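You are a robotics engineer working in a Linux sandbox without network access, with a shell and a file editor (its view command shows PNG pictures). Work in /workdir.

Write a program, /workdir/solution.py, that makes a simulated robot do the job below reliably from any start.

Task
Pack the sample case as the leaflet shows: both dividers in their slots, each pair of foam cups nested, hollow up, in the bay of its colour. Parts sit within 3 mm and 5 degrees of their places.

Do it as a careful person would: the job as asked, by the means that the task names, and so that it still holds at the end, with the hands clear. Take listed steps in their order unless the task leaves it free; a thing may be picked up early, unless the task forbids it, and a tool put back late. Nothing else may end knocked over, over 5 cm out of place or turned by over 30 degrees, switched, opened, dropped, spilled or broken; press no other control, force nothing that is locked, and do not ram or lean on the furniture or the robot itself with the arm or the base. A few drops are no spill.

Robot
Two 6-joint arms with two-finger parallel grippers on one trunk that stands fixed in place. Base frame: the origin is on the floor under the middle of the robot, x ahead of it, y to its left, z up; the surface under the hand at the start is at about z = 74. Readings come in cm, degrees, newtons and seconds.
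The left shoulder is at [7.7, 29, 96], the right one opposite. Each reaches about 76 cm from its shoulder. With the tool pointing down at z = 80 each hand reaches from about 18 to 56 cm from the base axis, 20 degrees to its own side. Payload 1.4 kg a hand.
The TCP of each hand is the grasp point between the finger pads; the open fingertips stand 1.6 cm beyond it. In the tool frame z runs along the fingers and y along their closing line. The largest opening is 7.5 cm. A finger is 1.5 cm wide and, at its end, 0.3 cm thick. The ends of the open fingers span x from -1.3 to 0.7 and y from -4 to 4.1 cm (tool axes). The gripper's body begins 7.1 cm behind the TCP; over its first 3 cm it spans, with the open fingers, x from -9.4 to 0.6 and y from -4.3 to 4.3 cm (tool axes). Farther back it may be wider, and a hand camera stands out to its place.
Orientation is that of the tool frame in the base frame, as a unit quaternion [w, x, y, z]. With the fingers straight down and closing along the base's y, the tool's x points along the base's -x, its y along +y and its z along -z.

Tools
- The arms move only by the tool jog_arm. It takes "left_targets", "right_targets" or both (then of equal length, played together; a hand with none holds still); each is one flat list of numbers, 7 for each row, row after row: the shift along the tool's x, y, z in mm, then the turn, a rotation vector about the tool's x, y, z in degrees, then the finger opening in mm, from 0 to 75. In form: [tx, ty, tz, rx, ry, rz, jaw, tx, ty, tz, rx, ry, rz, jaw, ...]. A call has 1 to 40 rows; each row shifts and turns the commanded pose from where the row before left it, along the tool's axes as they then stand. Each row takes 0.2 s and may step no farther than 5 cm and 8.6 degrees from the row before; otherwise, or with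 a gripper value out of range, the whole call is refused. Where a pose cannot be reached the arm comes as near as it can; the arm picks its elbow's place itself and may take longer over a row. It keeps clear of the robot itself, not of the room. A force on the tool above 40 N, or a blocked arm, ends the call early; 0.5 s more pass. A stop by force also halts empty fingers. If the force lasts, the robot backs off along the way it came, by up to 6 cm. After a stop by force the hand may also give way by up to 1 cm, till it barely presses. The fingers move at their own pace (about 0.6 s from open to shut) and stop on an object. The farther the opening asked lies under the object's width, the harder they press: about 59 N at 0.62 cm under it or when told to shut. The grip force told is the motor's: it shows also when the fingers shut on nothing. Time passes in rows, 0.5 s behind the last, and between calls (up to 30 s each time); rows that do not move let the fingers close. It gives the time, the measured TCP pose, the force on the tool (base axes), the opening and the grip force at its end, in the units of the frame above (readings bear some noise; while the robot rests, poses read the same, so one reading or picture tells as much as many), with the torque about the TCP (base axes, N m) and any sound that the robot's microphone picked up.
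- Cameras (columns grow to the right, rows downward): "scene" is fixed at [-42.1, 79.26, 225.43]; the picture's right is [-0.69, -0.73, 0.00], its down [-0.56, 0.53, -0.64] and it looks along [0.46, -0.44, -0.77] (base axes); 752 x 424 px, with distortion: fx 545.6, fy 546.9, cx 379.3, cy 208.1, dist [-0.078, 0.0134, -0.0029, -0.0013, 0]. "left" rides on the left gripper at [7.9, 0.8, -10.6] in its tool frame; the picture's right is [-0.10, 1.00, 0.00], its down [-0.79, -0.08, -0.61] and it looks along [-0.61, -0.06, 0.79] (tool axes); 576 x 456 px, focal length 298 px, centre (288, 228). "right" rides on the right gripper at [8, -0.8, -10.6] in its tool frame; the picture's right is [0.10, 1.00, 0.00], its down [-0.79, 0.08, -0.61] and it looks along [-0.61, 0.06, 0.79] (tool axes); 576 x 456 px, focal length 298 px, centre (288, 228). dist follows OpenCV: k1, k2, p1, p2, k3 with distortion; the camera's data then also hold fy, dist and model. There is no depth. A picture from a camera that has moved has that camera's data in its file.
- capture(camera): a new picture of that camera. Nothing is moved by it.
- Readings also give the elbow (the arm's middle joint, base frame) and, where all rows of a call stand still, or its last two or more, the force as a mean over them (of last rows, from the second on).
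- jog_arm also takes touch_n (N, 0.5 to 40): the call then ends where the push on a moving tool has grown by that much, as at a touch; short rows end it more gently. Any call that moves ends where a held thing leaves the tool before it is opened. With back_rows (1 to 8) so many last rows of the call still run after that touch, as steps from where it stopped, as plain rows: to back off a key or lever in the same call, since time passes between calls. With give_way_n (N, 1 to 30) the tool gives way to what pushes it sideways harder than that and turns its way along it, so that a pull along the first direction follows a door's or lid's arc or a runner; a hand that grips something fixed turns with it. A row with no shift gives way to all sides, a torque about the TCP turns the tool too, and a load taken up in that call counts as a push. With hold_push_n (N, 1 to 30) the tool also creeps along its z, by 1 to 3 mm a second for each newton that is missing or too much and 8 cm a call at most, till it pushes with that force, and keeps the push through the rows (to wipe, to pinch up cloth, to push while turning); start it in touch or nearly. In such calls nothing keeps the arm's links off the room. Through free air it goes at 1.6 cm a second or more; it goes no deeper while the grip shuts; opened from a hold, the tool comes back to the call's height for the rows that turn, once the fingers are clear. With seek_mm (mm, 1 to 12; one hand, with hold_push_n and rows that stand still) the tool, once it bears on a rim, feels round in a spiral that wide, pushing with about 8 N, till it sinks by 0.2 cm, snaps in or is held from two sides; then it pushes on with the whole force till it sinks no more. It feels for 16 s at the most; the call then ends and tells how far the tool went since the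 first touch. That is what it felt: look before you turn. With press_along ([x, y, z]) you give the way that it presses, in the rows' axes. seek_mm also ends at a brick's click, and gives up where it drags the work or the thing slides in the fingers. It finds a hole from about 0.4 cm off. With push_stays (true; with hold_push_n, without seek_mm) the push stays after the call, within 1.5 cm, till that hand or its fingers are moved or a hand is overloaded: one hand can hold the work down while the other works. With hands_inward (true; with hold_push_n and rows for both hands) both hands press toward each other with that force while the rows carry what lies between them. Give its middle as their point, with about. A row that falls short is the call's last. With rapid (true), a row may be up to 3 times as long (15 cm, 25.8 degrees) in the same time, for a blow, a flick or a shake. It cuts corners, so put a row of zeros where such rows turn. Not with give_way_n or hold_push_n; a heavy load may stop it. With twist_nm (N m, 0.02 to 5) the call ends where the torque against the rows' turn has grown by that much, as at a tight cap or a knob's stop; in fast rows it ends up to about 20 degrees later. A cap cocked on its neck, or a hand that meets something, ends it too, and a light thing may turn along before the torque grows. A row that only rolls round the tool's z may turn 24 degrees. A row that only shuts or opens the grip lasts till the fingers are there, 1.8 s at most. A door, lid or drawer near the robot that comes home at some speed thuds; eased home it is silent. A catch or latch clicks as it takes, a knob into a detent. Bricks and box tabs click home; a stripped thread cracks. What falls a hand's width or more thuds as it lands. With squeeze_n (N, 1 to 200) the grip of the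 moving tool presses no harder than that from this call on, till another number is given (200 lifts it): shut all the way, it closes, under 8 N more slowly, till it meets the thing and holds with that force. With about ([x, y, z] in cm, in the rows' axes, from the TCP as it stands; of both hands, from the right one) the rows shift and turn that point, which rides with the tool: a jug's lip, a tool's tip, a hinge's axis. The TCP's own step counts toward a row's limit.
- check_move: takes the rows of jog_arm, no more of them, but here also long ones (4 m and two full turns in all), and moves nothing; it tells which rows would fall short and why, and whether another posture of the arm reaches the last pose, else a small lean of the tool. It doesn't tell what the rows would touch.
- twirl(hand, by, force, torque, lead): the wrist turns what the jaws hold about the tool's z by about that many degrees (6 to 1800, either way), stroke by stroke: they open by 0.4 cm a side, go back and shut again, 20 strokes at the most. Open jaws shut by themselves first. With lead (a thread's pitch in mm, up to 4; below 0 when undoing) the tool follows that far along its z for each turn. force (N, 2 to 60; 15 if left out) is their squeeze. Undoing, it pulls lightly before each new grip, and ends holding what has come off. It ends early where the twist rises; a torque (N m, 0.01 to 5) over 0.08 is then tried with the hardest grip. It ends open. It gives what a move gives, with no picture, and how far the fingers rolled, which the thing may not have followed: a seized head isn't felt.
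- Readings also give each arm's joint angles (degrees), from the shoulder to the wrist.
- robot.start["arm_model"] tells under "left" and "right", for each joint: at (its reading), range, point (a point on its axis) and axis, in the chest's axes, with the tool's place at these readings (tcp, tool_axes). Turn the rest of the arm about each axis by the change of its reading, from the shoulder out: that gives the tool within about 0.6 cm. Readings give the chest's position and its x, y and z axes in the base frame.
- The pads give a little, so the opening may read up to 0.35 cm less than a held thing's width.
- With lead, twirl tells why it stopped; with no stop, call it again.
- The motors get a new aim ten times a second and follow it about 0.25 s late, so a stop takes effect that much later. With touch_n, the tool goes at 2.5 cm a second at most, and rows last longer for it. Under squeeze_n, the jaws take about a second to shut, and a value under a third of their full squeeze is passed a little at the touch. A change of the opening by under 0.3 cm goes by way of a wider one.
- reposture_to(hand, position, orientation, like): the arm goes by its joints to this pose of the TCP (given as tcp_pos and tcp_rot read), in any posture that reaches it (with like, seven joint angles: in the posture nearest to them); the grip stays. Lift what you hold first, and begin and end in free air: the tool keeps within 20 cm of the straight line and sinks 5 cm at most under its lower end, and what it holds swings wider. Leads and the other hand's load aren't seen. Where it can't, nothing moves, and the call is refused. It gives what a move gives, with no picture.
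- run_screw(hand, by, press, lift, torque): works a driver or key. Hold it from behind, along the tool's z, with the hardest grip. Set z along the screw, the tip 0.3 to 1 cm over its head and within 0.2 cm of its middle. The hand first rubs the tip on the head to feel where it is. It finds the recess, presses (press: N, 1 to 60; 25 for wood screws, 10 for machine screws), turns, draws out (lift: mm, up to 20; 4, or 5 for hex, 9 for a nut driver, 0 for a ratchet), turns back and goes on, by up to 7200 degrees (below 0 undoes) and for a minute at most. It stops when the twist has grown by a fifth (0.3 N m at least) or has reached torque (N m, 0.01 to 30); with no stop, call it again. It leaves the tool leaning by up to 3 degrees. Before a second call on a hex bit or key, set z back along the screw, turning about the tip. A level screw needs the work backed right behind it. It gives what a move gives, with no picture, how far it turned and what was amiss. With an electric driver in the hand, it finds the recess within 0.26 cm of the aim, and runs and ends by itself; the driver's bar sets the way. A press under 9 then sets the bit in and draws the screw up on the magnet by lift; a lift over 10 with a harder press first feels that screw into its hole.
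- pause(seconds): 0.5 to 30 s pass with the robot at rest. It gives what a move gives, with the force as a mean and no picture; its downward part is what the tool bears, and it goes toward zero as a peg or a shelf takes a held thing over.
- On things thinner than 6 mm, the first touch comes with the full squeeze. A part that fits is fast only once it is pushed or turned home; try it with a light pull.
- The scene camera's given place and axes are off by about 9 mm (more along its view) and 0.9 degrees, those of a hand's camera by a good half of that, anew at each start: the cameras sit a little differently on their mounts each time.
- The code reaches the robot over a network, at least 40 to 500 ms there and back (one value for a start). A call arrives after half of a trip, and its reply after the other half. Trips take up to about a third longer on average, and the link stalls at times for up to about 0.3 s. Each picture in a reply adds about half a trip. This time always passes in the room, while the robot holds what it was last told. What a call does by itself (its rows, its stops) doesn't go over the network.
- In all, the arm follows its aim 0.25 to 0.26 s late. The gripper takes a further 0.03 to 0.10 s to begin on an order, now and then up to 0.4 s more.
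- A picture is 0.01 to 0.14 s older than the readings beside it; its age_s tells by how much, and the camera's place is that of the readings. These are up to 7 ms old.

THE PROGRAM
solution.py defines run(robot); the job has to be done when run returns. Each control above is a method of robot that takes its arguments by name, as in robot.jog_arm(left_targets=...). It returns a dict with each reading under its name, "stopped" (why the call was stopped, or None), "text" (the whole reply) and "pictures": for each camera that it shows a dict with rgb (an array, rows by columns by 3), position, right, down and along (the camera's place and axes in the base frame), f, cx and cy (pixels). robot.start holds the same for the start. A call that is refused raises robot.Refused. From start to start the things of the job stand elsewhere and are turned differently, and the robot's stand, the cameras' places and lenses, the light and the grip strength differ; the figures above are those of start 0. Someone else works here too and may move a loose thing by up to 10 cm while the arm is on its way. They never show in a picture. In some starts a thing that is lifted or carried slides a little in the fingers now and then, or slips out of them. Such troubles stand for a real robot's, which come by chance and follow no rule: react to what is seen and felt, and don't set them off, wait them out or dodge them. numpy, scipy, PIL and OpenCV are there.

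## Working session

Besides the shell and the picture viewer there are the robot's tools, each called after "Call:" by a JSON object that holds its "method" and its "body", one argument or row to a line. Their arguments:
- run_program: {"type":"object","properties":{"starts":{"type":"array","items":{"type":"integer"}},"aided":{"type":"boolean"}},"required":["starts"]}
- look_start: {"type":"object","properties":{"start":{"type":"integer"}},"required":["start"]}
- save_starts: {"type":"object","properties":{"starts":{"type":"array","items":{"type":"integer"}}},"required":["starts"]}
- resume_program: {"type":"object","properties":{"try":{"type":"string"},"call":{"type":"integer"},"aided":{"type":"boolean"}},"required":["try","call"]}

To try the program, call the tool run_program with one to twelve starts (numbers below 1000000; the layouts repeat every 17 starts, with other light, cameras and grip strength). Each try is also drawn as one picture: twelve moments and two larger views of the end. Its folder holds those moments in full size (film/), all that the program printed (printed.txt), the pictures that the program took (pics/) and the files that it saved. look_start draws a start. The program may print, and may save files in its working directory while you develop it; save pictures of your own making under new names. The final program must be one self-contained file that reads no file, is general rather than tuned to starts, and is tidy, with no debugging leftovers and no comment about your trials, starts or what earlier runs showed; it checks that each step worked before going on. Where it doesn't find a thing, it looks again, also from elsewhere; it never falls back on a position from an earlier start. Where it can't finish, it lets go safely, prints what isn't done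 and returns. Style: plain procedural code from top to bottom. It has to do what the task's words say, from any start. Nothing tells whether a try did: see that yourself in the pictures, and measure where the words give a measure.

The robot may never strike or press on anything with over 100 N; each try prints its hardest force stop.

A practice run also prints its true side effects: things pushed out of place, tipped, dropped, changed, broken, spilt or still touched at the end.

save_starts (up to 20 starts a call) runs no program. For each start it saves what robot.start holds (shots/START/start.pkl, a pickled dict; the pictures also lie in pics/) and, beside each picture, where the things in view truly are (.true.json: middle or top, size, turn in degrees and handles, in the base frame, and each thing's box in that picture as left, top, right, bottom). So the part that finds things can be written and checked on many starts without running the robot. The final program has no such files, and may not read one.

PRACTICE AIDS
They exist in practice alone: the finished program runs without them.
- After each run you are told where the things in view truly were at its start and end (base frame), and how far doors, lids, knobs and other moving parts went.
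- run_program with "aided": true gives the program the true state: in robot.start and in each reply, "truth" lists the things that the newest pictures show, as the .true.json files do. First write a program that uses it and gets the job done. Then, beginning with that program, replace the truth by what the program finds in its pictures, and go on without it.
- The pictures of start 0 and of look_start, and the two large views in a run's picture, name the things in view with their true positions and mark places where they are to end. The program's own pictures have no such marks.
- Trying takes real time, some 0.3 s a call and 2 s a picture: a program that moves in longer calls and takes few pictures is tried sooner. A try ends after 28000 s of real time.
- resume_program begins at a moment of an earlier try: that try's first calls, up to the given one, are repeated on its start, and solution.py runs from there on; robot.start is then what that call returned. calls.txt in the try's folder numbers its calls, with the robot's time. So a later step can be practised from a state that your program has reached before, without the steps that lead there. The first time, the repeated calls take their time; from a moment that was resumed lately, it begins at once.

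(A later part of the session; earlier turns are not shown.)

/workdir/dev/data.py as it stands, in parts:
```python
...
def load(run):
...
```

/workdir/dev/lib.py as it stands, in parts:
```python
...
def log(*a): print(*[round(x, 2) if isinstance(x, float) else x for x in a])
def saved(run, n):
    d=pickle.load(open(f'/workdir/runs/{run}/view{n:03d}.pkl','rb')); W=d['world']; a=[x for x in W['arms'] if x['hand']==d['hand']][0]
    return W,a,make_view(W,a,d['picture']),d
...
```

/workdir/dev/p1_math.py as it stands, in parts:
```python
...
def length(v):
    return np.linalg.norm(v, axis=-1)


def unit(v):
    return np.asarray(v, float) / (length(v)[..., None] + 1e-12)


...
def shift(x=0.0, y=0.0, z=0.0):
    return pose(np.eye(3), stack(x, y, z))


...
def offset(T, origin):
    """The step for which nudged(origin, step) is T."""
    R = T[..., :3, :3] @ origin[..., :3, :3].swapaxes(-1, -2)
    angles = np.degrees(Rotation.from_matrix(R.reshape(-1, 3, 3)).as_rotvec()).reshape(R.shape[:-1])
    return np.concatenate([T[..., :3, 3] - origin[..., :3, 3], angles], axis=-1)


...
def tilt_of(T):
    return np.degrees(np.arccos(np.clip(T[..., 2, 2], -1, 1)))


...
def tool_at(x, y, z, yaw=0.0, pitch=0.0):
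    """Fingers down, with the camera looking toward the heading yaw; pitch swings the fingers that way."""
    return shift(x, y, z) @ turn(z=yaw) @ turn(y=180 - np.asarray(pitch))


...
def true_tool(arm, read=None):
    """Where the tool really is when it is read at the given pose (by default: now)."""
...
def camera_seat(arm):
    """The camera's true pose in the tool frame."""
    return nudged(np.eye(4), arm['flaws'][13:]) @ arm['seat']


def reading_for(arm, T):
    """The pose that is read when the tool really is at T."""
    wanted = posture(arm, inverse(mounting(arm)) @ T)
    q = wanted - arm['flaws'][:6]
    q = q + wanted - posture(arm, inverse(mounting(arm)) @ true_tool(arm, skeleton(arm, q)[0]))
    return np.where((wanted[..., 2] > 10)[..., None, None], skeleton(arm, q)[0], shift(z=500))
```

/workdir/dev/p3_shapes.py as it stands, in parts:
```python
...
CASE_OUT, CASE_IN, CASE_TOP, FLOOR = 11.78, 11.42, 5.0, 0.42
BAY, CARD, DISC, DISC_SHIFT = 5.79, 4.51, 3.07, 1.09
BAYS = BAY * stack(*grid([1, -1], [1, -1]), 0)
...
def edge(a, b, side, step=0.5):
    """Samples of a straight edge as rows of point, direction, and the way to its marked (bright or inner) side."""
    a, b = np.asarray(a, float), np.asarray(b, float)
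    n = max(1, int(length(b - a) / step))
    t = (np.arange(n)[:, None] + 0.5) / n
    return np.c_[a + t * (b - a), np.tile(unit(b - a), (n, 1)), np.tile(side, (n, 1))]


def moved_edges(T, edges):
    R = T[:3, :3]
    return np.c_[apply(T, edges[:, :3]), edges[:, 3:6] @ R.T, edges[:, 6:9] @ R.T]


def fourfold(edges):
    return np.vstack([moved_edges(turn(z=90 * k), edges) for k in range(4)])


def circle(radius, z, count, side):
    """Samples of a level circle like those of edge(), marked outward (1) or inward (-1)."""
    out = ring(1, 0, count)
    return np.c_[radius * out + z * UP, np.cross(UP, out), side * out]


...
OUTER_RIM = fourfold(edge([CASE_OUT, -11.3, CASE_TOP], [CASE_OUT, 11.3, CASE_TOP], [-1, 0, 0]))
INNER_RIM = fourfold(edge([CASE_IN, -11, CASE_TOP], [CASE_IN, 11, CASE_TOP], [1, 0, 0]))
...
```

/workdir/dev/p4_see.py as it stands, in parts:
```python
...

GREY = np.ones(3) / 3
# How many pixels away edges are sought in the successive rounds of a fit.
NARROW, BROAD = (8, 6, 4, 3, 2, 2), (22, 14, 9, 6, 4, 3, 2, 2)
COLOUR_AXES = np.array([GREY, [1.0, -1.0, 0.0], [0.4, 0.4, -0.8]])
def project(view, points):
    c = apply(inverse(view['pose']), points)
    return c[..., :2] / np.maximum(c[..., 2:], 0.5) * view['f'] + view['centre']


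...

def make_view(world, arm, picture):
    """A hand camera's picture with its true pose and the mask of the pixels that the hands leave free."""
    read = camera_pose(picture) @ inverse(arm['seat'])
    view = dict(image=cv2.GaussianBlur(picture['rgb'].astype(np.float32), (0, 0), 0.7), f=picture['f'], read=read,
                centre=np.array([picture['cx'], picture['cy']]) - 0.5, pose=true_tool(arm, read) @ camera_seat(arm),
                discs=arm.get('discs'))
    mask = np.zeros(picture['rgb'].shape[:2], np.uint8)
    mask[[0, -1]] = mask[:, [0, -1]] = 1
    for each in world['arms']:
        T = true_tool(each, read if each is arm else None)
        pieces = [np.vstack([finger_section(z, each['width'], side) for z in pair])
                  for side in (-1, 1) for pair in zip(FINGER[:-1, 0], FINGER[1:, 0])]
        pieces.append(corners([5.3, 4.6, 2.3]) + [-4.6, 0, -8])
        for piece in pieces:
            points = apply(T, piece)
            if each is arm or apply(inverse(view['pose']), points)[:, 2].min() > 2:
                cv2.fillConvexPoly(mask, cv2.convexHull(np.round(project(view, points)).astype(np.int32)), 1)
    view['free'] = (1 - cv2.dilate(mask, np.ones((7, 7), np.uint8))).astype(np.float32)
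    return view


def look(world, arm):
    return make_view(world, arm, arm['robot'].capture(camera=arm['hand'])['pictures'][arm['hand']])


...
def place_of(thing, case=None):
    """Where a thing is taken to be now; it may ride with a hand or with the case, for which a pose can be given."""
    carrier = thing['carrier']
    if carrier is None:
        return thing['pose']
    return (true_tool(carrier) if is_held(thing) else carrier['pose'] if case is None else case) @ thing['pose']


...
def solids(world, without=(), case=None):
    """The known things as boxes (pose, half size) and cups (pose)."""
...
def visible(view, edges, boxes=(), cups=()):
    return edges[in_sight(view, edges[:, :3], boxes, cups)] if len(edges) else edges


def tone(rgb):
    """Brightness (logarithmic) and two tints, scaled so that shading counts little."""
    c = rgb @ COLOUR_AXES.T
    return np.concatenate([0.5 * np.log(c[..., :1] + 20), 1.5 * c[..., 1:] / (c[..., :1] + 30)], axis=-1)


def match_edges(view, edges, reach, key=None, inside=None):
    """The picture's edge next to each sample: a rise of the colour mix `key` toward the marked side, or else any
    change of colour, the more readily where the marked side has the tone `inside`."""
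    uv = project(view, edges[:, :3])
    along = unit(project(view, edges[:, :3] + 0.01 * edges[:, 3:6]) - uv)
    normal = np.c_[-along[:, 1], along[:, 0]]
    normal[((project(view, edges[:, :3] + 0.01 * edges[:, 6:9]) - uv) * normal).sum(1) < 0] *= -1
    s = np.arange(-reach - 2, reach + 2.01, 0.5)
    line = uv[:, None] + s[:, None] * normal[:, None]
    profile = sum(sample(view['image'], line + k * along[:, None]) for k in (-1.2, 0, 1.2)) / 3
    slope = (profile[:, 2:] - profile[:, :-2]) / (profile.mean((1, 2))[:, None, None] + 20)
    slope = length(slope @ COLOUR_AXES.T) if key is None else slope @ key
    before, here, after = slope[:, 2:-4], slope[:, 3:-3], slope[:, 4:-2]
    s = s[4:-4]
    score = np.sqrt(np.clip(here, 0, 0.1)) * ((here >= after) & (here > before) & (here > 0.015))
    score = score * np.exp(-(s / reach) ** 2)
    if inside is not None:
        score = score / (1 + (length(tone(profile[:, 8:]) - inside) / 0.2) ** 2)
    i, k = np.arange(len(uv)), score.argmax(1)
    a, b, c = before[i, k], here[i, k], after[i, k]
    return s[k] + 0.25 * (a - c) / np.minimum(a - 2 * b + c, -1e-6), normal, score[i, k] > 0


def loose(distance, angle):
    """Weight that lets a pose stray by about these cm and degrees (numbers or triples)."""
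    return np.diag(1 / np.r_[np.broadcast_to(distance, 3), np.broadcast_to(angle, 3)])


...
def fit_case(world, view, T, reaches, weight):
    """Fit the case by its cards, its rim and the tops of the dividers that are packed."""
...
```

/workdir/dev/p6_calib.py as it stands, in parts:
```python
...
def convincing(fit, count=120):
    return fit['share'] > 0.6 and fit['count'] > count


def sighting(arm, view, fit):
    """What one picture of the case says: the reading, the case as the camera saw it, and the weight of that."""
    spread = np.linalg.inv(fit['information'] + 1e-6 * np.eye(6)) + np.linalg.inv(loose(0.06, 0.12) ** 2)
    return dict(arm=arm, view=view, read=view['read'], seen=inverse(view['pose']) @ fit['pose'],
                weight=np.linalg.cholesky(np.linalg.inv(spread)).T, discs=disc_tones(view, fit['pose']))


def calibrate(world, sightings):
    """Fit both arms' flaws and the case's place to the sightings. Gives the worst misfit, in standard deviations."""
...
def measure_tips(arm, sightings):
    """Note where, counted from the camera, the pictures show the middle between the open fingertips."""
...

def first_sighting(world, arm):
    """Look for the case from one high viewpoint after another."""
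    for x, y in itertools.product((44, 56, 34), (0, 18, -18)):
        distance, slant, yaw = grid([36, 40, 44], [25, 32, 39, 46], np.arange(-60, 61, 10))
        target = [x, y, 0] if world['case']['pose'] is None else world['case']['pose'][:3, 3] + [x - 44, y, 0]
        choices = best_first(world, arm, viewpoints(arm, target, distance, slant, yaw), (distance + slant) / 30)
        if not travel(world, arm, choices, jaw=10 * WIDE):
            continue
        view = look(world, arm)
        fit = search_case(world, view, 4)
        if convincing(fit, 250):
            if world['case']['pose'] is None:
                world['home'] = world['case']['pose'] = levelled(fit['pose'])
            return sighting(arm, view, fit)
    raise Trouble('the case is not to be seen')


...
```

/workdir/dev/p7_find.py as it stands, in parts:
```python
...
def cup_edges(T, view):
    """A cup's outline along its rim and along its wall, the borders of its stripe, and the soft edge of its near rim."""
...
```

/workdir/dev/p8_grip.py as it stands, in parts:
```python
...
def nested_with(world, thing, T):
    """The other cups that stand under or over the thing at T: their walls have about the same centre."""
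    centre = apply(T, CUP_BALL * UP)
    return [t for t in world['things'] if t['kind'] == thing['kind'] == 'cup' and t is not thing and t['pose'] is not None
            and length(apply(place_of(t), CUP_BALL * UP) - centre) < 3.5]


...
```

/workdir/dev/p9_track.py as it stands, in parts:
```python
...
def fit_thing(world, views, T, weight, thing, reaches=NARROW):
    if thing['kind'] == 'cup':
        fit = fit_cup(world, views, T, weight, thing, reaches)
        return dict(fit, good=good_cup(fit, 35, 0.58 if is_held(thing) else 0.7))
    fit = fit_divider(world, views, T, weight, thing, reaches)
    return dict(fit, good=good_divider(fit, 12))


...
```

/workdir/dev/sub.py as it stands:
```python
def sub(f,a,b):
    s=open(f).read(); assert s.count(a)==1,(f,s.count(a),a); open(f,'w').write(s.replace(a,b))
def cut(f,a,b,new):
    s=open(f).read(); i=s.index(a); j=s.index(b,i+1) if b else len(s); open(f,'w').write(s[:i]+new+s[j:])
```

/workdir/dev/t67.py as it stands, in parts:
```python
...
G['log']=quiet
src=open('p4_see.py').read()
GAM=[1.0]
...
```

```bash
cd /workdir/dev; cat pa_handle.py pb_main.py; cat dbg.py lib.py sub.py build.sh
```

```text
# ---------------------------------------------------------------- handling

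SQUEEZE = 15
# Widths that the shut jaws read: less than the first when empty, and between the others on one well taken wall.
EMPTY, THINNEST, THICKEST = 0.065, 0.135, 0.58


def sight_resting(world, arm, thing):
    """Look at a thing that the hand is about to take, and make sure that it is about where it was thought to be."""
    view, before = look(world, arm), place_of(thing)
    play = ([0.6, 0.6, 0.3], [3, 3, 4]) if thing['kind'] == 'cup' else ([0.3, 0.4, 0.1], [0.3, 0.3, 1])
    fits = [fit_thing(world, [view], before, hinged(before, before, *play), thing, reaches) for reaches in (NARROW, BROAD)]
    fit = max(fits, key=merit)
    log('   resting', thing['name'], offset(fit['pose'], before), fit['count'], fit['share'], fit['good'])
    if not fit['good']:
        mistrust(world, thing)
        raise Trouble(f'the {called(thing)} is not where it was')
    put(thing, fit['pose'], thing['carrier'])
    distance, angle = apart(fit['pose'], before)
    if distance > 1.0 or angle > 9:
        raise Trouble(f'the {called(thing)} has shifted')


def feel_held(arm, least=EMPTY):
    """Tell by the jaws' width whether the hand still holds its thing, and note its loss."""
    if arm['thing'] is not None and arm['width'] < least:
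        lose(arm['thing'])
        arm['thing'] = None
        set_jaw(arm, 10 * LOOSE)
    return arm['thing'] is not None


def sight_held(world, arm, views):
    """Measure how the thing sits in the fingers. Its own hand's camera sees a divider only edge on."""
    thing, pads = arm['thing'], true_tool(arm) @ shift(0, 0, 1.1)
    edge_on = thing['kind'] == 'divider' and len(views) == 1
    if edge_on:
        play, slips = ([0.3, 0.15, 0.02], [0.2, 0.2, 1.5]), np.zeros((1, 6))
    elif thing['kind'] == 'divider':
        play = ([0.5, 0.15, 0.3], [2, 5, 2.5])
        slips = stack(*grid([0, 0.7, -0.7], [0], [0, 0.5], [0], [0, 5, -5, 11, -11, 18, -18, 27, -27], [0]))
    else:
        play = ([0.5, 0.2, 0.3], [4, 5, 4])
        slips = stack(*grid([0], [0], [0], [0, 12, -12], [0, 11, -11, 24, -24, 40, -40], [0, 12, -12]))
    fits = []
    for slip in slips[np.argsort(length(slips * [12, 12, 12, 1, 1, 1]))]:
        T = pads @ nudged(np.eye(4), slip) @ inverse(pads) @ place_of(thing)
        fits.append(fit_thing(world, views, T, hinged(T, pads, *play), thing, BROAD if thing['kind'] == 'cup' else NARROW))
        if max(fit['good'] * fit['share'] for fit in fits) > 0.82 - 0.01 * len(fits):
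            break
    fit = max(fits, key=merit)
    log('   held', thing['name'], hinged(fit['pose'], pads, 1, 1) @ offset(fit['pose'], place_of(thing)), fit['count'], fit['share'], fit['good'], len(fits), 'width', arm['width'])
    if not feel_held(arm, EMPTY if fit['good'] else THINNEST):
        raise Trouble(f'the {called(thing)} is not in the fingers')
    if fit['good']:
        put(thing, fit['pose'], arm)
    elif not edge_on:
        raise Trouble(f'the {called(thing)} cannot be made out in the fingers')


def grasp(world, move):
    """Shut the fingers on the thing with the planned grip. Gives the tool's pose there."""
    arm, thing, grip = move['arm'], move['thing'], move['grip']
    log('move', called(thing), arm['hand'], move['cost'], move['width'])
    thing['failed'].append(grip)
    take_over(world, arm)
    if not travel(world, arm, backed(place_of(thing) @ grip), jaw=10 * move['width']):
        raise Trouble(f'there is no free way to the {called(thing)}')
    for back in (2, 0):
        sight_resting(world, arm, thing)
        tool = place_of(thing) @ grip @ shift(z=-back)
        firmly(slide(arm, tool, 0.8))
        settle(arm, tool, 0.12 if back else 0.05, 3)
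    if apart(true_tool(arm), tool)[0] > 0.25:
        raise Trouble(f'the fingers do not get to the {called(thing)}')
    start = place_of(thing)
    set_jaw(arm, 0, squeeze_n=SQUEEZE)
    log('   at grip', offset(true_tool(arm), tool), arm['width'])
    if apart(eased(thing, start, tool), tool)[0] > 0.1:
        tool = eased(thing, start, tool)
        firmly(slide(arm, tool, 0.6))
        settle(arm, tool, 0.1, 3, 2)
        log('   eased', offset(true_tool(arm), tool), arm['width'])
    if not THINNEST < arm['width'] < THICKEST + move['loose'] - LOOSE:
        set_jaw(arm, 10 * move['width'])
        mistrust(world, thing)
        raise Trouble(f'the fingers did not shut on the {called(thing)} as they should')
    thing.update(carrier=arm, pose=inverse(move['hold']), packed=None, origin=start)
    arm.update(thing=thing, loose=move['loose'])
    return tool


def lift_clear(world, arm, tool):
    """Raise the held thing from the tool's pose into free air."""
    for lift in way_up(world, arm['thing'], tool @ arm['thing']['pose']):
        firmly(slide(arm, lift @ tool, 1.0))
        settle(arm, lift @ tool, 0.35, 5, 2)
    jog(arm, rest=2)


def pick_up(world, move):
    """Take the thing and lift it clear."""
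    arm, thing = move['arm'], move['thing']
    for cup in nested_with(world, thing, place_of(thing)):
        cup['packed'] = None
    lift_clear(world, arm, grasp(world, move))
    sight_held(world, arm, [look(world, arm)])
    thing['failed'].pop()


def tool_for(arm, goal, lift=np.eye(4)):
    """The tool pose that holds the thing ready to be let go at the goal, shifted by lift."""
    return lift @ release_tools(arm['thing'], goal, inverse(arm['thing']['pose']))


def post_watcher(world, arm, goal):
    """Bring the other hand's camera to where it sees the face of the divider that the arm is about to insert."""
    other, T = partner(world, arm), place_of(goal)
    distance, slant, yaw, twist = grid([26, 30, 34, 38], [40, 48, 56, 64], np.arange(-180, 180, 10), [0, 20, -20])
    poses = viewpoints(other, T[:3, 3] + 3 * UP, distance, slant, yaw, twist)
    askew = np.abs(wrap(yaw - heading(T) - 90, 90))
    eyes = (poses @ other['seat'])[:, :3, 3]
    targets = apply(T, [[-11, 0, 4], [0, 0, 4], [11, 0, 4]])
    sights = targets + np.linspace(0.15, 1, 8)[:, None, None] * (eyes[:, None, None] - targets)
    balls, radii = arm_balls(arm, true_tool(arm))
    hidden = ((length(sights[..., None, :] - balls) - radii).min((1, 3)) < 1).sum(1)
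    penalty = (askew / 35) ** 2 + distance / 12 + np.abs(slant - 56) / 25 + 2 * hidden
    clear = joint_room(other, reading_for(other, poses)) > 5
    clear[clear] = partner_gap(world, other, poses[clear], tool_for(arm, goal)) > 1.5
    if not travel(world, other, best_first(world, other, poses[clear], penalty[clear]), jaw=0):
        raise Trouble('the other hand finds no place to watch from')


def sight_work(world, arm, goal, watched=False):
    """Measure the case and the held thing anew, if `watched` with the other hand's camera as well."""
    views = [look(world, arm)]
    if goal['carrier'] is not None:
        case = sight_case(world, views[0])
        if case is None:
            raise Trouble('the case is not where it was')
        world['case']['pose'] = case
    if watched:
        view = look(world, partner(world, arm))
        seen = sight_case(world, view)
        if seen is None:
            raise Trouble('the other hand does not see the case')
        views.append(dict(view, pose=world['case']['pose'] @ inverse(seen) @ view['pose']))
    sight_held(world, arm, views)


def steer(world, arm, goal, height, within, tries):
    """Bring the held thing to a height over its goal, and correct it by the pictures. Tells how far off it stays."""
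    thing = arm['thing']
    divider = thing['kind'] == 'divider'
    for _ in range(tries):
        if not np.isfinite(held_rating(world, arm, goal, -0.2)):
            raise Trouble(f'the {called(thing)} has turned too far in the fingers')
        tool = tool_for(arm, goal, shift(z=height))
        firmly(slide(arm, tool, 0.8))
        settle(arm, tool, 0.5 * within, 11 if divider else 5, 5 if tries > 1 else 1)
        sight_work(world, arm, goal, divider)
        wanted = tool_for(arm, goal, shift(z=height)) @ thing['pose']
        skin = SKIN[thing['kind']]
        miss = length((apply(place_of(thing), skin) - apply(wanted, skin)) * [1, 1, 0.6]).max()
        log('   at', height, 'miss', miss, offset(place_of(thing), wanted), 'tool', offset(true_tool(arm), tool))
        if miss < within:
            break
    return miss


def let_go(arm):
    """Open the fingers a little, if they hold something, and draw them out along themselves."""
    thing = arm['thing']
    if thing is not None:
        put(thing, place_of(thing))
        set_jaw(arm, 10 * arm['loose'])
        spy(arm)
        arm['thing'] = None
    tool = true_tool(arm)
    if tool[2, 3] + TIP * tool[2, 2] < CLUTTER_TOP + 0.6:
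        slide(arm, tool @ shift(z=-1.6), 0.5)
        slide(arm, backed(tool))
        jog(arm, rest=1)


def release(world, arm, goal):
    """Let the held thing go at the goal, and see how a cup sits there."""
    thing = arm['thing']
    let_go(arm)
    thing.update(pose=goal['pose'], carrier=goal['carrier'])
    if goal['carrier'] is not None and thing['kind'] == 'cup':
        view = look(world, arm)
        case = sight_case(world, view)
        if case is not None:
            world['case']['pose'] = case
            if inspect(world, view, thing) and not thing['packed']:
                thing['packed'] = None


def lower_cup(world, arm, goal):
    for height, within, tries in ((0.7, 0.2, 2), (0, 0.1, 5)):
        within = within if goal['carrier'] else 0.3
        if steer(world, arm, goal, height, within, tries) > 3 * within:
            raise Trouble(f"the {called(arm['thing'])} does not get down to its place")
    log('   release', offset(true_tool(arm), tool_for(arm, goal)), 'lift', (tool_for(arm, goal) @ arm['thing']['pose'])[2, 3] - place_of(goal)[2, 3], 'gap', clearance(world, arm, true_tool(arm), arm['loose'], [t for t in world['things'] if t['name'] == arm['thing']['name']]), 'az', unit((true_tool(arm) - place_of(goal))[:2, 3]))


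def set_down(world, arm, goal):
    """Carry the held thing to the goal, lower it under the cameras' watch and let it go."""
    thing = arm['thing']
    high = way_up(world, thing, place_of(goal))[-1]
    take_over(world, arm)
    if not travel(world, arm, tool_for(arm, goal, high)):
        raise Trouble(f'there is no free way for the {called(thing)}')
    sight_work(world, arm, goal)
    if thing['kind'] == 'divider':
        post_watcher(world, arm, goal)
        sight_work(world, arm, goal, True)
        for height, within, tries in ((4.85, 0.1, 6), (3.8, 0.25, 1), (1.8, 0.3, 1), (0, 0.2, 2)):
            if steer(world, arm, goal, height, within, tries) > 2 * within:
                raise Trouble(f'the {called(thing)} does not go into its slots')
    else:
        steer(world, arm, goal, high[2, 3] - 1, 0.4, 2)
        lower_cup(world, arm, goal)
    release(world, arm, goal)


def reseat(world, move, goal):
    """Shift a cup, or a nested pair, to the goal without taking it out of its bay."""
    arm = move['arm']
    tool = grasp(world, move)
    try:
        firmly(slide(arm, shift(z=0.5) @ tool, 0.5))
        sight_work(world, arm, goal)
        lower_cup(world, arm, goal)
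        release(world, arm, goal)
    finally:
        let_go(arm)


# ---------------------------------------------------------------- the job

def due(world):
    """The things that can serve for the first step of the leaflet that is not done."""
    for divider in world['things'][:2]:
        if not divider['packed']:
            return [divider]
    for count, bay in itertools.product((2, 1), range(len(BAYS))):
        waiting = [t for t in world['things'] if t.get('bay') == bay and not t['packed']]
        if len(waiting) == count:
            return waiting
    return []


def topmost_stray(world):
    """The highest thing that lies in the case without being packed, or None."""
    strays = [t for t in world['things']
              if not t['packed'] and t['pose'] is not None and not is_held(t) and over_case(world, place_of(t))]
    return max(strays, key=lambda thing: place_of(thing)[2, 3], default=None)


def take(world, things):
    """Pick up one of the things with a grip for its place or, failing that, for a spot where it can be taken anew."""
    for opening, goals in itertools.product(OPENINGS[things[0]['kind']], (places_of, free_spots)):
        moves = [best_move(world, thing, goals(world, thing), opening) for thing in things]
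        if any(moves):
            pick_up(world, min(filter(None, moves), key=lambda move: move['cost']))
            return
    raise Trouble(f'there is no grip for a {called(things[0])}')


def put_right(world, thing):
    """Reseat a cup that stands near its place, or a pair that is well nested. Anything else has to come out."""
    thing['retries'] += 1
    goal, pair = nearest_place(world, thing), bool(nested_with(world, thing, place_of(thing)))
    distance, angle = apart(place_of(thing), place_of(goal))
    near = distance < 1.2 and angle < (3.7 if pair else 15) and pair == bool(goal['layer'])
    if thing['kind'] == 'cup' and near and thing['retries'] % 4:
        if pair:
            miss = apply(thing['pose'], 3.2 * UP) - BAYS[thing['bay']]
            goal.update(pose=shift(*-miss[:2]) @ thing['pose'], layer=0)
        move = best_move(world, thing, [goal], OPENINGS['cup'][1], pair)
        if move:
            reseat(world, move, goal)
            return
    take(world, [thing])


def deliver(world, arm):
    """Bring the held thing to its place. A cup is set down on the board instead if it is not its turn, if something
    has to come out of the case first, or if the grip does not allow its place."""
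    thing = arm['thing']
    ready = thing['kind'] == 'divider' or topmost_stray(world) is None and any(t is thing for t in due(world))
    for enough, goals in itertools.product((-0.08, -0.18), (places_of(world, thing) * ready, free_spots(world, thing))):
        costs = [held_rating(world, arm, goal, enough) for goal in goals]
        log('   deliver', np.array(costs))
        if np.isfinite(costs).any():
            set_down(world, arm, goals[np.argmin(costs)])
            return
    raise Trouble(f'the {called(thing)} cannot be set down as it is held')


def next_step(world):
    """Do the most pressing thing. Tells whether there was any."""
    holder = next((arm for arm in world['arms'] if arm['thing'] is not None), None)
    stray, wanted = topmost_stray(world), due(world)
    lost = [thing for thing in world['things'] if thing['pose'] is None and thing['last'] is not None]
    found = [thing for thing in wanted if thing['pose'] is not None]
    if stray is not None and stray['packed'] is None:
        inspect_closely(world, stray)
    elif lost:
        survey(world, lost)
        for thing in lost:
            thing['last'] = None
    elif holder is not None:
        deliver(world, holder)
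    elif stray is not None:
        put_right(world, stray)
    elif found:
        take(world, found)
    elif wanted:
        survey(world, wanted, any)
        if all(thing['pose'] is None for thing in wanted):
            raise Trouble(f'a {called(wanted[0])} is not to be seen')
    return bool(wanted)


def get_clear(world):
    """Bring both hands up into free air, with what they still hold."""
    for arm in world['arms']:
        jog(arm, rest=2)
        if not feel_held(arm):
            let_go(arm)
        elif place_of(arm['thing'])[2, 3] < CLUTTER_TOP + HEADROOM[arm['thing']['kind']]:
            lift_clear(world, arm, true_tool(arm))


def pack(world):
    """Work through the steps, taking stock after any trouble, until a last review finds everything in place."""
    troubles, shaken = [], False
    for _ in range(160):
        try:
            if shaken:
                get_clear(world)
                review(world)
                shaken = False
            if not next_step(world):
                review(world)
                if not due(world):
                    return
        except (Trouble, world['arms'][0]['robot'].Refused) as trouble:
            print(f'Trouble: {trouble}')
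            log('TROUBLE', trouble)
            troubles, shaken = troubles + [str(trouble)], True
            if troubles.count(str(trouble)) > 5 or len(troubles) > 25:
                raise
    raise Trouble('the parts do not come to sit in their places')


def put_back(world, arm):
    """Lower what the hand holds where it was taken from, or else where it is, until it nearly touches, and let go."""
    thing = arm['thing']
    travel(world, arm, way_up(world, thing, thing['origin'])[-1] @ thing['origin'] @ inverse(thing['pose']))
    skin = apply(place_of(thing), SKIN[thing['kind']])
    drop = max(distance_to(skin, *solids(world, [thing])).min() - 0.2, 0)
    slide(arm, shift(z=-drop) @ true_tool(arm), 0.5, touch_n=20)
    let_go(arm)


def give_up(world):
    """Leave the hands empty and clear, as far as that can be done."""
    for arm in world['arms']:
        try:
            if feel_held(arm):
                put_back(world, arm)
            let_go(arm)
        except (Trouble, arm['robot'].Refused) as trouble:
            print(f'Trouble: {trouble}')
            set_jaw(arm, 20 * LOOSE)


def run(robot):
    world = make_world(robot)
    things = make_things()
    try:
        learn_arms(world)
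        world['things'] = things
        measure_platform(world, survey(world, things))
        pack(world)
        print('The case is packed.')
    except (Trouble, robot.Refused) as trouble:
        give_up(world)
        print(f'Stopped: {trouble}. Not packed:', ', '.join(called(thing) for thing in things if not thing['packed']))


import pickle as _pk, time as _time
np.set_printoptions(precision=2, suppress=True, linewidth=200)
_LOG = open('log.txt', 'w')
_VIEWS = []
def log(*a):
    print(*[round(x, 2) if isinstance(x, float) else x for x in a], file=_LOG, flush=True)
def _snap(world):
    import copy
    w = dict(world, arms=[{k: v for k, v in a.items()} for a in world['arms']])
    robots = [a['robot'] for a in world['arms']]
    for a in world['arms']: a['robot'] = None
    w = copy.deepcopy(world)
    for a, r in zip(world['arms'], robots): a['robot'] = r
    return w
_N = [0]
def look(world, arm):
    import inspect as _insp
    reply = arm['robot'].capture(camera=arm['hand'])
    picture = reply['pictures'][arm['hand']]
    who = '<'.join(f.function for f in _insp.stack()[1:4])
    _pk.dump(dict(world=_snap(world), hand=arm['hand'], picture=picture, who=who, truth=reply.get('truth')), open('view%03d.pkl' % _N[0], 'wb'))
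    log('[view %d]' % _N[0], arm['hand'], who)
    world['truth'] = reply.get('truth')
    _N[0] += 1
    return make_view(world, arm, picture)
_JOGS = []
_jog = jog
def jog(arm, path=(), jaw=None, rest=0, **options):
    before = arm['read']
    out = _jog(arm, path, jaw, rest, **options)
    aim = path[-1] if len(path) else before
    _JOGS.append((_N[0], arm['hand'], len(path), rest, posture(arm, before), posture(arm, aim), posture(arm, arm['read']), before, aim, arm['read']))
    if len(_JOGS) % 50 == 0:
        _pk.dump(_JOGS, open('jogs.pkl', 'wb'))
    return out
def spy(arm):
    reply = arm['robot'].capture(camera=arm['hand'])
    _pk.dump(reply.get('truth'), open('spy%03d.pkl' % _N[0], 'wb'))
import glob, pickle, types, json, time, sys
for _f in sorted(glob.glob('/workdir/dev/p[0-9a-z]_*.py')): exec(compile(open(_f).read(), _f, 'exec'))
from mont import mont
np.set_printoptions(precision=2, suppress=True, linewidth=170)
def fake(s): return types.SimpleNamespace(start=pickle.load(open(f'/workdir/shots/{s}/start.pkl','rb')))
def truth(s): return json.load(open(f'/workdir/shots/{s}/pics/000_scene.true.json'))['things']
def draw(view, pts, zoom=1, colour=(0,255,0), im=None):
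    if im is None: im=cv2.resize((255*(np.clip(view['image'],0,255)[...,::-1]/255)**.8).astype(np.uint8),None,fx=zoom,fy=zoom,interpolation=cv2.INTER_CUBIC)
    if len(pts):
        for p in (project(view,pts[:,:3])+.5)*zoom-.5:
            if np.abs(p).max()<5000: cv2.circle(im,tuple((p*16).astype(int)),10,colour,-1,cv2.LINE_AA,4)
    return im
def log(*a): print(*[round(x, 2) if isinstance(x, float) else x for x in a])
def saved(run, n):
    d=pickle.load(open(f'/workdir/runs/{run}/view{n:03d}.pkl','rb')); W=d['world']; a=[x for x in W['arms'] if x['hand']==d['hand']][0]
    return W,a,make_view(W,a,d['picture']),d
class Fake:
    Refused=RuntimeError
    def __init__(s,n):
        s.start=fake(n).start; s.T={h:read_pose(s.start,h) for h in HANDS}; s.w={h:7.5 for h in HANDS}; s.rows=0
    def jog_arm(s,left_targets=None,right_targets=None,**o):
        h='left' if left_targets else 'right'
        for r in np.reshape(left_targets or right_targets,(-1,7)):
            assert length(r[:3])<50 and length(r[3:6])<8.6,r
            s.T[h]=s.T[h]@nudged(np.eye(4),r[:6]/[10,10,10,1,1,1]); s.w[h]=r[6]/10; s.rows+=1
        q=Rotation.from_matrix(s.T[h][:3,:3]).as_quat()
        return {'stopped':None,h+'_tcp_pos':s.T[h][:3,3]+BOARD_HEIGHT*UP,h+'_tcp_rot':q[[3,0,1,2]],h+'_gripper_width':s.w[h]}
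def true_world(s):
    r=Fake(s); W=make_world(r); tr=truth(s); c=[t for t in tr if t['name']=='sample case'][0]['centre']
    W.update(home=shift(c[0],c[1]),doubt=0); W['case']['pose']=W['home']
    for name,t in zip(DIVIDERS,tr[:2]): W['things'].append(dict(kind='divider',name=name,carrier=None,pose=shift(*t['centre'][:2],2.2)@turn(z=90)))
    for b,t in zip((0,0,1,1,2,2,3,3),[t for t in tr if t['name']=='foam cup']):
        side=np.sign(t['centre'][1]-c[1])
        W['things'].append(dict(kind='cup',name='cup%d'%b,bay=b,carrier=None,pose=shift(*t['centre'][:2],t['centre'][2]-74.8)@turn(x=-side*t['tilt'])@turn(z=t['yaw'])@shift(z=-1.8)))
    return W
def sub(f,a,b):
    s=open(f).read(); assert s.count(a)==1,(f,s.count(a),a); open(f,'w').write(s.replace(a,b))
def cut(f,a,b,new):
    s=open(f).read(); i=s.index(a); j=s.index(b,i+1) if b else len(s); open(f,'w').write(s[:i]+new+s[j:])
#!/bin/bash
cd /workdir/dev; cat p[0-9a-z]_*.py "$@" > ../solution.py; python3 -m py_compile ../solution.py
```

```bash
cd /workdir/dev; mkdir -p ../tmp/dev_bak7; cp p*_*.py dbg.py ../tmp/dev_bak7/
cat > /tmp/ed.py <<'EOF'
from sub import *
sub('p4_see.py',"GREY = np.ones(3) / 3\n","GREY, GAMMA = np.ones(3) / 3, 2.2\n")
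sub('p4_see.py',"""    view = dict(image=cv2.GaussianBlur(picture['rgb'].astype(np.float32), (0, 0), 0.7), f=picture['f'], read=read,
                centre=np.array([picture['cx'], picture['cy']]) - 0.5, pose=true_tool(arm, read) @ camera_seat(arm),
                discs=arm.get('discs'))
""","""    image = cv2.GaussianBlur(picture['rgb'].astype(np.float32) ** GAMMA, (0, 0), 0.7) ** (1 / GAMMA)
    view = dict(image=image, f=picture['f'], centre=np.array([picture['cx'], picture['cy']]) - 0.5, read=read,
                pose=true_tool(arm, read) @ camera_seat(arm), discs=arm.get('discs'))
""")
cut('p4_see.py',"    slope = (profile[:, 2:] - profile[:, :-2])","def loose(","""    level = profile.mean((1, 2))[:, None, None] + 1e-3
    # An edge is chosen by its slope as pictured, and located by its slope in linear light, where blur is even.
    steps = np.array([profile / (level + 20), (profile / level) ** GAMMA])
    steps = steps[:, :, 2:] - steps[:, :, :-2]
    slope, linear = length(steps @ COLOUR_AXES.T) if key is None else steps @ key
    before, here, after = slope[:, 2:-4], slope[:, 3:-3], slope[:, 4:-2]
    score = np.sqrt(np.clip(here, 0, 0.1)) * ((here >= after) & (here > before) & (here > 0.015))
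    score = score * np.exp(-(s[4:-4] / reach) ** 2)
    if inside is not None:
        score = score / (1 + (length(tone(profile[:, 8:]) - inside) / 0.2) ** 2)
    i, k = np.arange(len(uv)), score.argmax(1) + 3
    for _ in range(2):
        k = k + linear[i[:, None], k[:, None] + [-1, 0, 1]].argmax(1) - 1
    a, b, c = linear[i, k - 1], linear[i, k], linear[i, k + 1]
    return s[k + 1] + np.clip(0.25 * (a - c) / np.minimum(a - 2 * b + c, -1e-6), -0.25, 0.25), normal, score.max(1) > 0


""")
EOF
PYTHONPATH=. python3 /tmp/ed.py; cat t69.py; cat t67.py | head -40; ls ../runs | tail -30
```

```text
import pickle,glob,collections,numpy as np
np.set_printoptions(precision=3,suppress=True,linewidth=170)
R=collections.defaultdict(list)
for f in glob.glob('../tmp/t68_*.pkl'):
    for k,v in pickle.load(open(f,'rb')).items(): R[k]+=v
for k,v in R.items():
    v=np.array(v,float); print(k,len(v))
    for m in range(v.shape[1]):
        x=v[:,m]
        if isinstance(k,str): print('  ',m,'share',np.percentile(x[:,0],[2,10,50]),'least',np.percentile(x[:,1],[2,10,50]),'tilt',np.percentile(x[:,3],[50,90]))
        else:
            g=x[:,1]>0; print('  ',m,'share',np.nanpercentile(x[:,0],[5,20,50]),'good %.2f'%np.nanmean(x[:,1]),'xy',np.nanpercentile(x[g,2],[50,90,98]),'z',np.nanpercentile(x[g,3],[2,10,50,90,98]),'tilt',np.nanpercentile(x[g,4],[50,90,98]))
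from lib import *
import re,collections,lib
G=lib.__dict__
def quiet(*a): pass
G['log']=quiet
src=open('p4_see.py').read()
GAM=[1.0]
def match2(view, edges, reach, key=None, inside=None):
    uv = project(view, edges[:, :3])
    along = unit(project(view, edges[:, :3] + 0.01 * edges[:, 3:6]) - uv)
    normal = np.c_[-along[:, 1], along[:, 0]]
    normal[((project(view, edges[:, :3] + 0.01 * edges[:, 6:9]) - uv) * normal).sum(1) < 0] *= -1
    s = np.arange(-reach - 2, reach + 2.01, 0.5)
    line = uv[:, None] + s[:, None] * normal[:, None]
    g=GAM[0]
    light = sum(sample(view['light'], line + k * along[:, None]) for k in (-1.2, 0, 1.2)) / 3
    profile = light**(1/g)
    level=profile.mean((1,2))[:,None,None]
    slope = (light[:, 2:] - light[:, :-2]) / (g*level**(g-1)) / (level + 20)
    slope = length(slope @ COLOUR_AXES.T) if key is None else slope @ key
    before, here, after = slope[:, 2:-4], slope[:, 3:-3], slope[:, 4:-2]
    s = s[4:-4]
    score = np.sqrt(np.clip(here, 0, 0.1)) * ((here >= after) & (here > before) & (here > 0.015))
    score = score * np.exp(-(s / reach) ** 2)
    if inside is not None:
        score = score / (1 + (length(tone(profile[:, 8:]) - inside) / 0.2) ** 2)
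    i, k = np.arange(len(uv)), score.argmax(1)
    a, b, c = before[i, k], here[i, k], after[i, k]
    return s[k] + 0.25 * (a - c) / np.minimum(a - 2 * b + c, -1e-6), normal, score[i, k] > 0
G['match_edges']=match2
def relight(v,d,g):
    GAM[0]=g; v['light']=cv2.GaussianBlur(d['picture']['rgb'].astype(np.float32)**g,(0,0),0.7)
if __name__=='__main__':
  R=collections.defaultdict(list)
  for run in sys.argv[1:]:
    L=open(f'/workdir/runs/{run}/log.txt').read().split('\n'); cnt=collections.Counter()
    for i,l in enumerate(L[:900]):
        if 'sight_resting' in l and 'True' in L[i+1] and L[i+1].split()[1] in BAY_NAMES:
            name=L[i+1].split()[1]; hand=l.split()[2]; cnt[name,hand]+=1
            if cnt[name,hand]>2: continue
018_start12
018_start13
018_start15
018_start16
018_start18
018_start22
018_start23
018_start28
018_start31
018_start37
018_start8
018_start9
019_start12
019_start13
019_start18
019_start23
019_start31
019_start8
020_start13
020_start17
020_start18
020_start19
020_start20
020_start21
020_start24
020_start27
020_start31
020_start39
020_start48
020_start56
```

```bash
cd /workdir/dev; cat > t73.py <<'EOF'
from lib import *
import lib,collections
G=lib.__dict__
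old=open('../tmp/dev_bak7/p4_see.py').read()
new=open('p4_see.py').read()
def use(src):
    exec(src[src.index('def make_view'):src.index('def look(')],G); exec(src[src.index('def match_edges'):src.index('def loose')],G)
if __name__=='__main__':
  for run in sys.argv[1:]:
    L=open(f'/workdir/runs/{run}/log.txt').read().split('\n')
    ns=[int(l.split()[1][:-1]) for l in L if l.startswith('[view') and '_sighting' in l]
    res=[]
    for src in (old,new):
        use(src)
        W=saved(run,max(ns)+1)[0]; W['things']=[]; S=[]
        for n in ns:
            d=pickle.load(open(f'/workdir/runs/{run}/view{n:03d}.pkl','rb')); a=[x for x in W['arms'] if x['hand']==d['hand']][0]
            for x,y in zip(W['arms'],d['world']['arms']): x['read']=y['read']; x['width']=y['width']
            v=G['make_view'](W,a,d['picture']); f=fit_case(W,v,W['case']['pose'],(10,7,5,3,2,2),loose(1.5,3))
            if convincing(f,200): S.append(sighting(a,v,f))
        for a in W['arms']: measure_tips(a,S)
        m=calibrate(W,S); print(run,len(S),'misfit %.2f'%m,W['case']['pose'][:2,3],[a['tips'] for a in W['arms']])
        res.append([ (true_tool(a,reading_for(a,tool_at(35,0,4)) if not res else RD[i]),camera_seat(a)) for i,a in enumerate(W['arms'])]); 
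        if len(res)==1: RD=[reading_for(a,tool_at(35,0,4)) for a in W['arms']]
    for i in range(2): print('   tool diff',offset(res[1][i][0],res[0][i][0]),'seat',offset(res[1][i][1],res[0][i][1]))
EOF
python3 t73.py 020_start27 020_start48 020_start21 020_start13 020_start20 2>&1 | tail -60
```

```text
tips left [ 0.01  0.    0.01  0.06  0.09 -0.1 ] 503 0.86
tips right [-0.06  0.    0.02  0.01  0.05  0.  ] 506 0.86
020_start27 14 misfit 1.91 [41.3  -9.77] [array([-0.47, -0.85, 14.39]), array([ 0.2 , -1.67, 15.56])]
tips left [ 0.02  0.    0.04  0.06  0.07 -0.08] 476 0.81
tips right [-0.05  0.    0.03  0.01  0.04 -0.02] 497 0.85
020_start27 14 misfit 1.81 [41.28 -9.77] [array([-0.47, -0.87, 14.42]), array([ 0.2 , -1.69, 15.57])]
   tool diff [-0.01 -0.   -0.03 -0.04  0.04 -0.03] seat [ 0.   -0.   -0.03  0.   -0.02 -0.03]
   tool diff [-0.02 -0.01 -0.02 -0.01  0.02  0.  ] seat [ 0.    0.   -0.02  0.   -0.02  0.01]
tips left [ 0.01  0.   -0.01  0.13  0.05 -0.2 ] 498 0.85
tips right [-0.02  0.04  0.02  0.23  0.03 -0.32] 539 0.92
020_start48 14 misfit 1.37 [36.21  5.67] [array([ 0.56, -0.98, 15.32]), array([ 0.02, -1.18, 14.13])]
tips left [ 0.02  0.    0.06  0.13  0.06 -0.19] 498 0.85
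tips right [-0.02  0.04  0.03  0.23  0.04 -0.3 ] 524 0.89
020_start48 14 misfit 1.43 [36.18  5.67] [array([ 0.56, -1.03, 15.36]), array([ 0.02, -1.19, 14.14])]
   tool diff [-0.02  0.   -0.06  0.    0.06 -0.07] seat [ 0.   -0.   -0.06  0.03 -0.02 -0.07]
   tool diff [-0.02  0.   -0.02 -0.    0.02  0.03] seat [-0.   -0.   -0.01 -0.01 -0.    0.02]
tips left [-0.02 -0.04  0.01 -0.04  0.01  0.04] 518 0.88
tips right [ 0.02  0.    0.01 -0.02  0.06  0.08] 497 0.85
020_start21 14 misfit 1.89 [46.72  4.98] [array([ 0.23, -0.42, 14.29]), array([-0.18, -1.45, 14.8 ])]
tips left [-0.01 -0.04  0.05 -0.05  0.02  0.06] 501 0.85
tips right [ 0.02  0.    0.05 -0.03  0.08  0.08] 480 0.82
020_start21 14 misfit 1.96 [46.69  4.98] [array([ 0.23, -0.45, 14.32]), array([-0.18, -1.47, 14.83])]
   tool diff [-0.01  0.01 -0.04  0.    0.02 -0.03] seat [ 0.    0.   -0.03  0.01 -0.02 -0.01]
   tool diff [-0.01 -0.   -0.03 -0.    0.03 -0.01] seat [ 0.01  0.   -0.03 -0.   -0.03  0.02]
tips left [-0.05  0.01  0.01 -0.    0.01  0.04] 490 0.83
tips right [-0.04 -0.05  0.   -0.18  0.01  0.23] 489 0.83
020_start13 14 misfit 1.86 [45.19  5.76] [array([ 0.31, -0.8 , 14.07]), array([-0.09, -0.93, 14.04])]
tips left [-0.05  0.02  0.03 -0.01  0.01  0.05] 478 0.81
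tips right [-0.03 -0.04  0.02 -0.19  0.03  0.25] 482 0.82
020_start13 14 misfit 1.87 [45.18  5.76] [array([ 0.31, -0.82, 14.08]), array([-0.09, -0.94, 14.05])]
   tool diff [-0.01  0.   -0.02  0.    0.02 -0.02] seat [ 0.   -0.   -0.02  0.01 -0.01 -0.02]
   tool diff [-0.01  0.01 -0.02  0.    0.03 -0.02] seat [-0.   -0.   -0.02  0.   -0.01 -0.03]
tips left [-0.    0.01  0.01  0.02  0.03 -0.05] 526 0.89
tips right [-0.05  0.02  0.01  0.12  0.   -0.09] 507 0.86
020_start20 14 misfit 1.80 [50.97 10.55] [array([ 0.1 , -1.57, 14.5 ]), array([-0.21, -1.69, 14.35])]
tips left [ 0.    0.    0.04  0.03  0.04 -0.04] 503 0.86
tips right [-0.05  0.02  0.05  0.12 -0.01 -0.09] 492 0.84
020_start20 14 misfit 1.82 [50.94 10.55] [array([ 0.1 , -1.6 , 14.52]), array([-0.21, -1.71, 14.38])]
   tool diff [-0.03  0.   -0.03  0.03  0.02 -0.02] seat [ 0.01  0.   -0.03  0.   -0.03 -0.01]
   tool diff [-0.01 -0.01 -0.03 -0.    0.02 -0.01] seat [ 0.    0.   -0.03  0.   -0.01  0.01]
```

```bash
cd /workdir/dev; cat > t74.py <<'EOF'
from t73 import *
G['log']=lambda *a:None
def resid(v,edges,key=None,inside=None):
    if len(edges)<8: return np.nan
    miss,normal,found=G['match_edges'](v,edges,2,key,inside)
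    uv=project(v,edges[:,:3]); px=((project(v,edges[:,:3]+.01*unit(edges[:,6:9]))-uv)*normal).sum(1)/.01
    ok=found&(px>4)
    return np.median(miss[ok]/px[ok]) if ok.sum()>6 else np.nan
card = fourfold(edge([CARD, -4.2, 0], [CARD, 4.2, 0], [-1, 0, 0]))
disc = moved_edges(shift(DISC_SHIFT), circle(DISC, 0, 32, 1))
R=collections.defaultdict(list)
for run in sys.argv[1:]:
    L=open(f'/workdir/runs/{run}/log.txt').read().split('\n')
    ns=[int(l.split()[1][:-1]) for l in L if l.startswith('[view') and '_sighting' in l]
    for m,src in enumerate((old,new)):
        use(src)
        for n in ns[4:]:
            W,a,v,d=saved(run,n); v=G['make_view'](W,a,d['picture'])
            f=fit_case(W,v,W['case']['pose'],(10,7,5,3,2,2),loose(1.5,3)); T=f['pose']
            if not convincing(f,200): continue
            h=solids(W,case=T)
            for b,(x,y,_) in enumerate(BAYS):
                R['card',m].append(resid(v,visible(v,moved_edges(T@shift(x,y,FLOOR+.04),card),*h),GREY))
                R['disc%d'%b,m].append(resid(v,visible(v,moved_edges(T@shift(x,y,FLOOR+.04),disc),*h),GREY))
            R['inner',m].append(resid(v,visible(v,moved_edges(T,INNER_RIM),*h),GREY))
            R['outer',m].append(resid(v,visible(v,moved_edges(T,OUTER_RIM),*h)))
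        k=0
        for i,l in enumerate(L[:900]):
            if l.startswith('[view') and 'sight_resting' in l and 'True' in L[i+1]:
                n=int(l.split()[1][:-1]); name=L[i+1].split()[1]; W,a,v,d=saved(run,n); v=G['make_view'](W,a,d['picture'])
                ths=[t for t in W['things'] if t['name']==name and t['pose'] is not None]
                th=min(ths,key=lambda t:length(place_of(t)[:3,3]-true_tool(a)[:3,3]))
                if th['kind']=='cup' and not nested_with(W,th,place_of(th)):
                    f=fit_thing(W,[v],place_of(th),loose([.6,.6,.3],4),th,BROAD); T=f['pose']
                    if not f['good']: continue
                    boxes,cups=solids(W,[th]); cups=[c for c in cups if length(c[:3,3]-T[:3,3])>5]
                    for nm,e in zip(('rim','wall','stripe','near'),cup_edges(T,v)): R[nm+' '+name,m].append(resid(v,visible(v,e,boxes,cups),None,None if nm=='wall' else f['tone']))
                    R['z '+name,m].append(T[2,3] if tilt_of(T)<5 else np.nan); R['share '+name,m].append(f['share'])
for k in sorted({k[0] for k in R}): print('%-14s'%k,*['  %3d %s'%(len(R[k,m]),np.array2string(np.nanpercentile(R[k,m],[15,50,85]),precision=3)) for m in (0,1)])
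EOF
python3 t74.py 020_start27 020_start48 020_start21 020_start13 020_start20 020_start31 020_start17 020_start19 2>&1 | tail -60
```

```text
card             296 [-0.008  0.001  0.009]   296 [0.003 0.009 0.014]
disc0             74 [-0.069 -0.045 -0.023]    74 [-0.024 -0.014 -0.007]
disc1             74 [-0.01   0.003  0.013]    74 [-0.002  0.01   0.02 ]
disc2             74 [-0.015 -0.002  0.014]    74 [-0.005  0.008  0.022]
disc3             74 [-0.014  0.001  0.024]    74 [-0.004  0.008  0.034]
inner             74 [-0.032 -0.02  -0.01 ]    74 [-0.014 -0.002  0.004]
near beige        38 [0.002 0.004 0.008]    38 [-0.002  0.004  0.006]
near black        48 [0.004 0.007 0.009]    48 [0.007 0.009 0.014]
near pink         38 [0.004 0.006 0.012]    38 [-0.001  0.005  0.01 ]
near white        28 [0.004 0.006 0.011]    28 [0.001 0.005 0.007]
outer             74 [-0.012 -0.004 -0.   ]    74 [-0.001  0.004  0.008]
rim beige         38 [-0.002  0.     0.002]    38 [-0.002  0.001  0.003]
rim black         48 [0.001 0.006 0.008]    48 [0.001 0.005 0.007]
rim pink          38 [-0.001  0.002  0.005]    38 [-0.001  0.001  0.003]
rim white         28 [-0.001 -0.001  0.   ]    28 [-0.002 -0.     0.001]
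share beige       38 [0.853 0.887 0.921]    38 [0.832 0.871 0.911]
share black       48 [0.789 0.864 0.895]    48 [0.835 0.866 0.902]
share pink        38 [0.864 0.912 0.932]    38 [0.853 0.893 0.932]
share white       28 [0.806 0.876 0.922]    28 [0.792 0.867 0.911]
stripe beige      38 [-0.011 -0.006 -0.004]    38 [0.002 0.003 0.006]
stripe black      48 [0.019 0.027 0.04 ]    48 [0.004 0.006 0.008]
stripe pink       38 [-0.014 -0.008 -0.004]    38 [0.003 0.005 0.008]
stripe white      28 [-0.015 -0.011 -0.007]    28 [-0.003 -0.002 -0.001]
wall beige        38 [-0.035 -0.024 -0.012]    38 [-0.035 -0.021  0.014]
wall black        48 [-0.03  -0.02  -0.012]    48 [-0.046 -0.037 -0.029]
wall pink         38 [-0.035 -0.027 -0.018]    38 [-0.029 -0.016  0.003]
wall white        28 [-0.029 -0.023 -0.014]    28 [-0.025 -0.016 -0.005]
z beige           38 [-0.009  0.038  0.15 ]    38 [-0.027  0.014  0.142]
z black           48 [-0.035  0.009  0.077]    48 [0.003 0.054 0.123]
z pink            38 [-0.032  0.097  0.154]    38 [-0.049  0.103  0.16 ]
z white           28 [0.011 0.146 0.207]    28 [-0.011  0.13   0.2  ]
```

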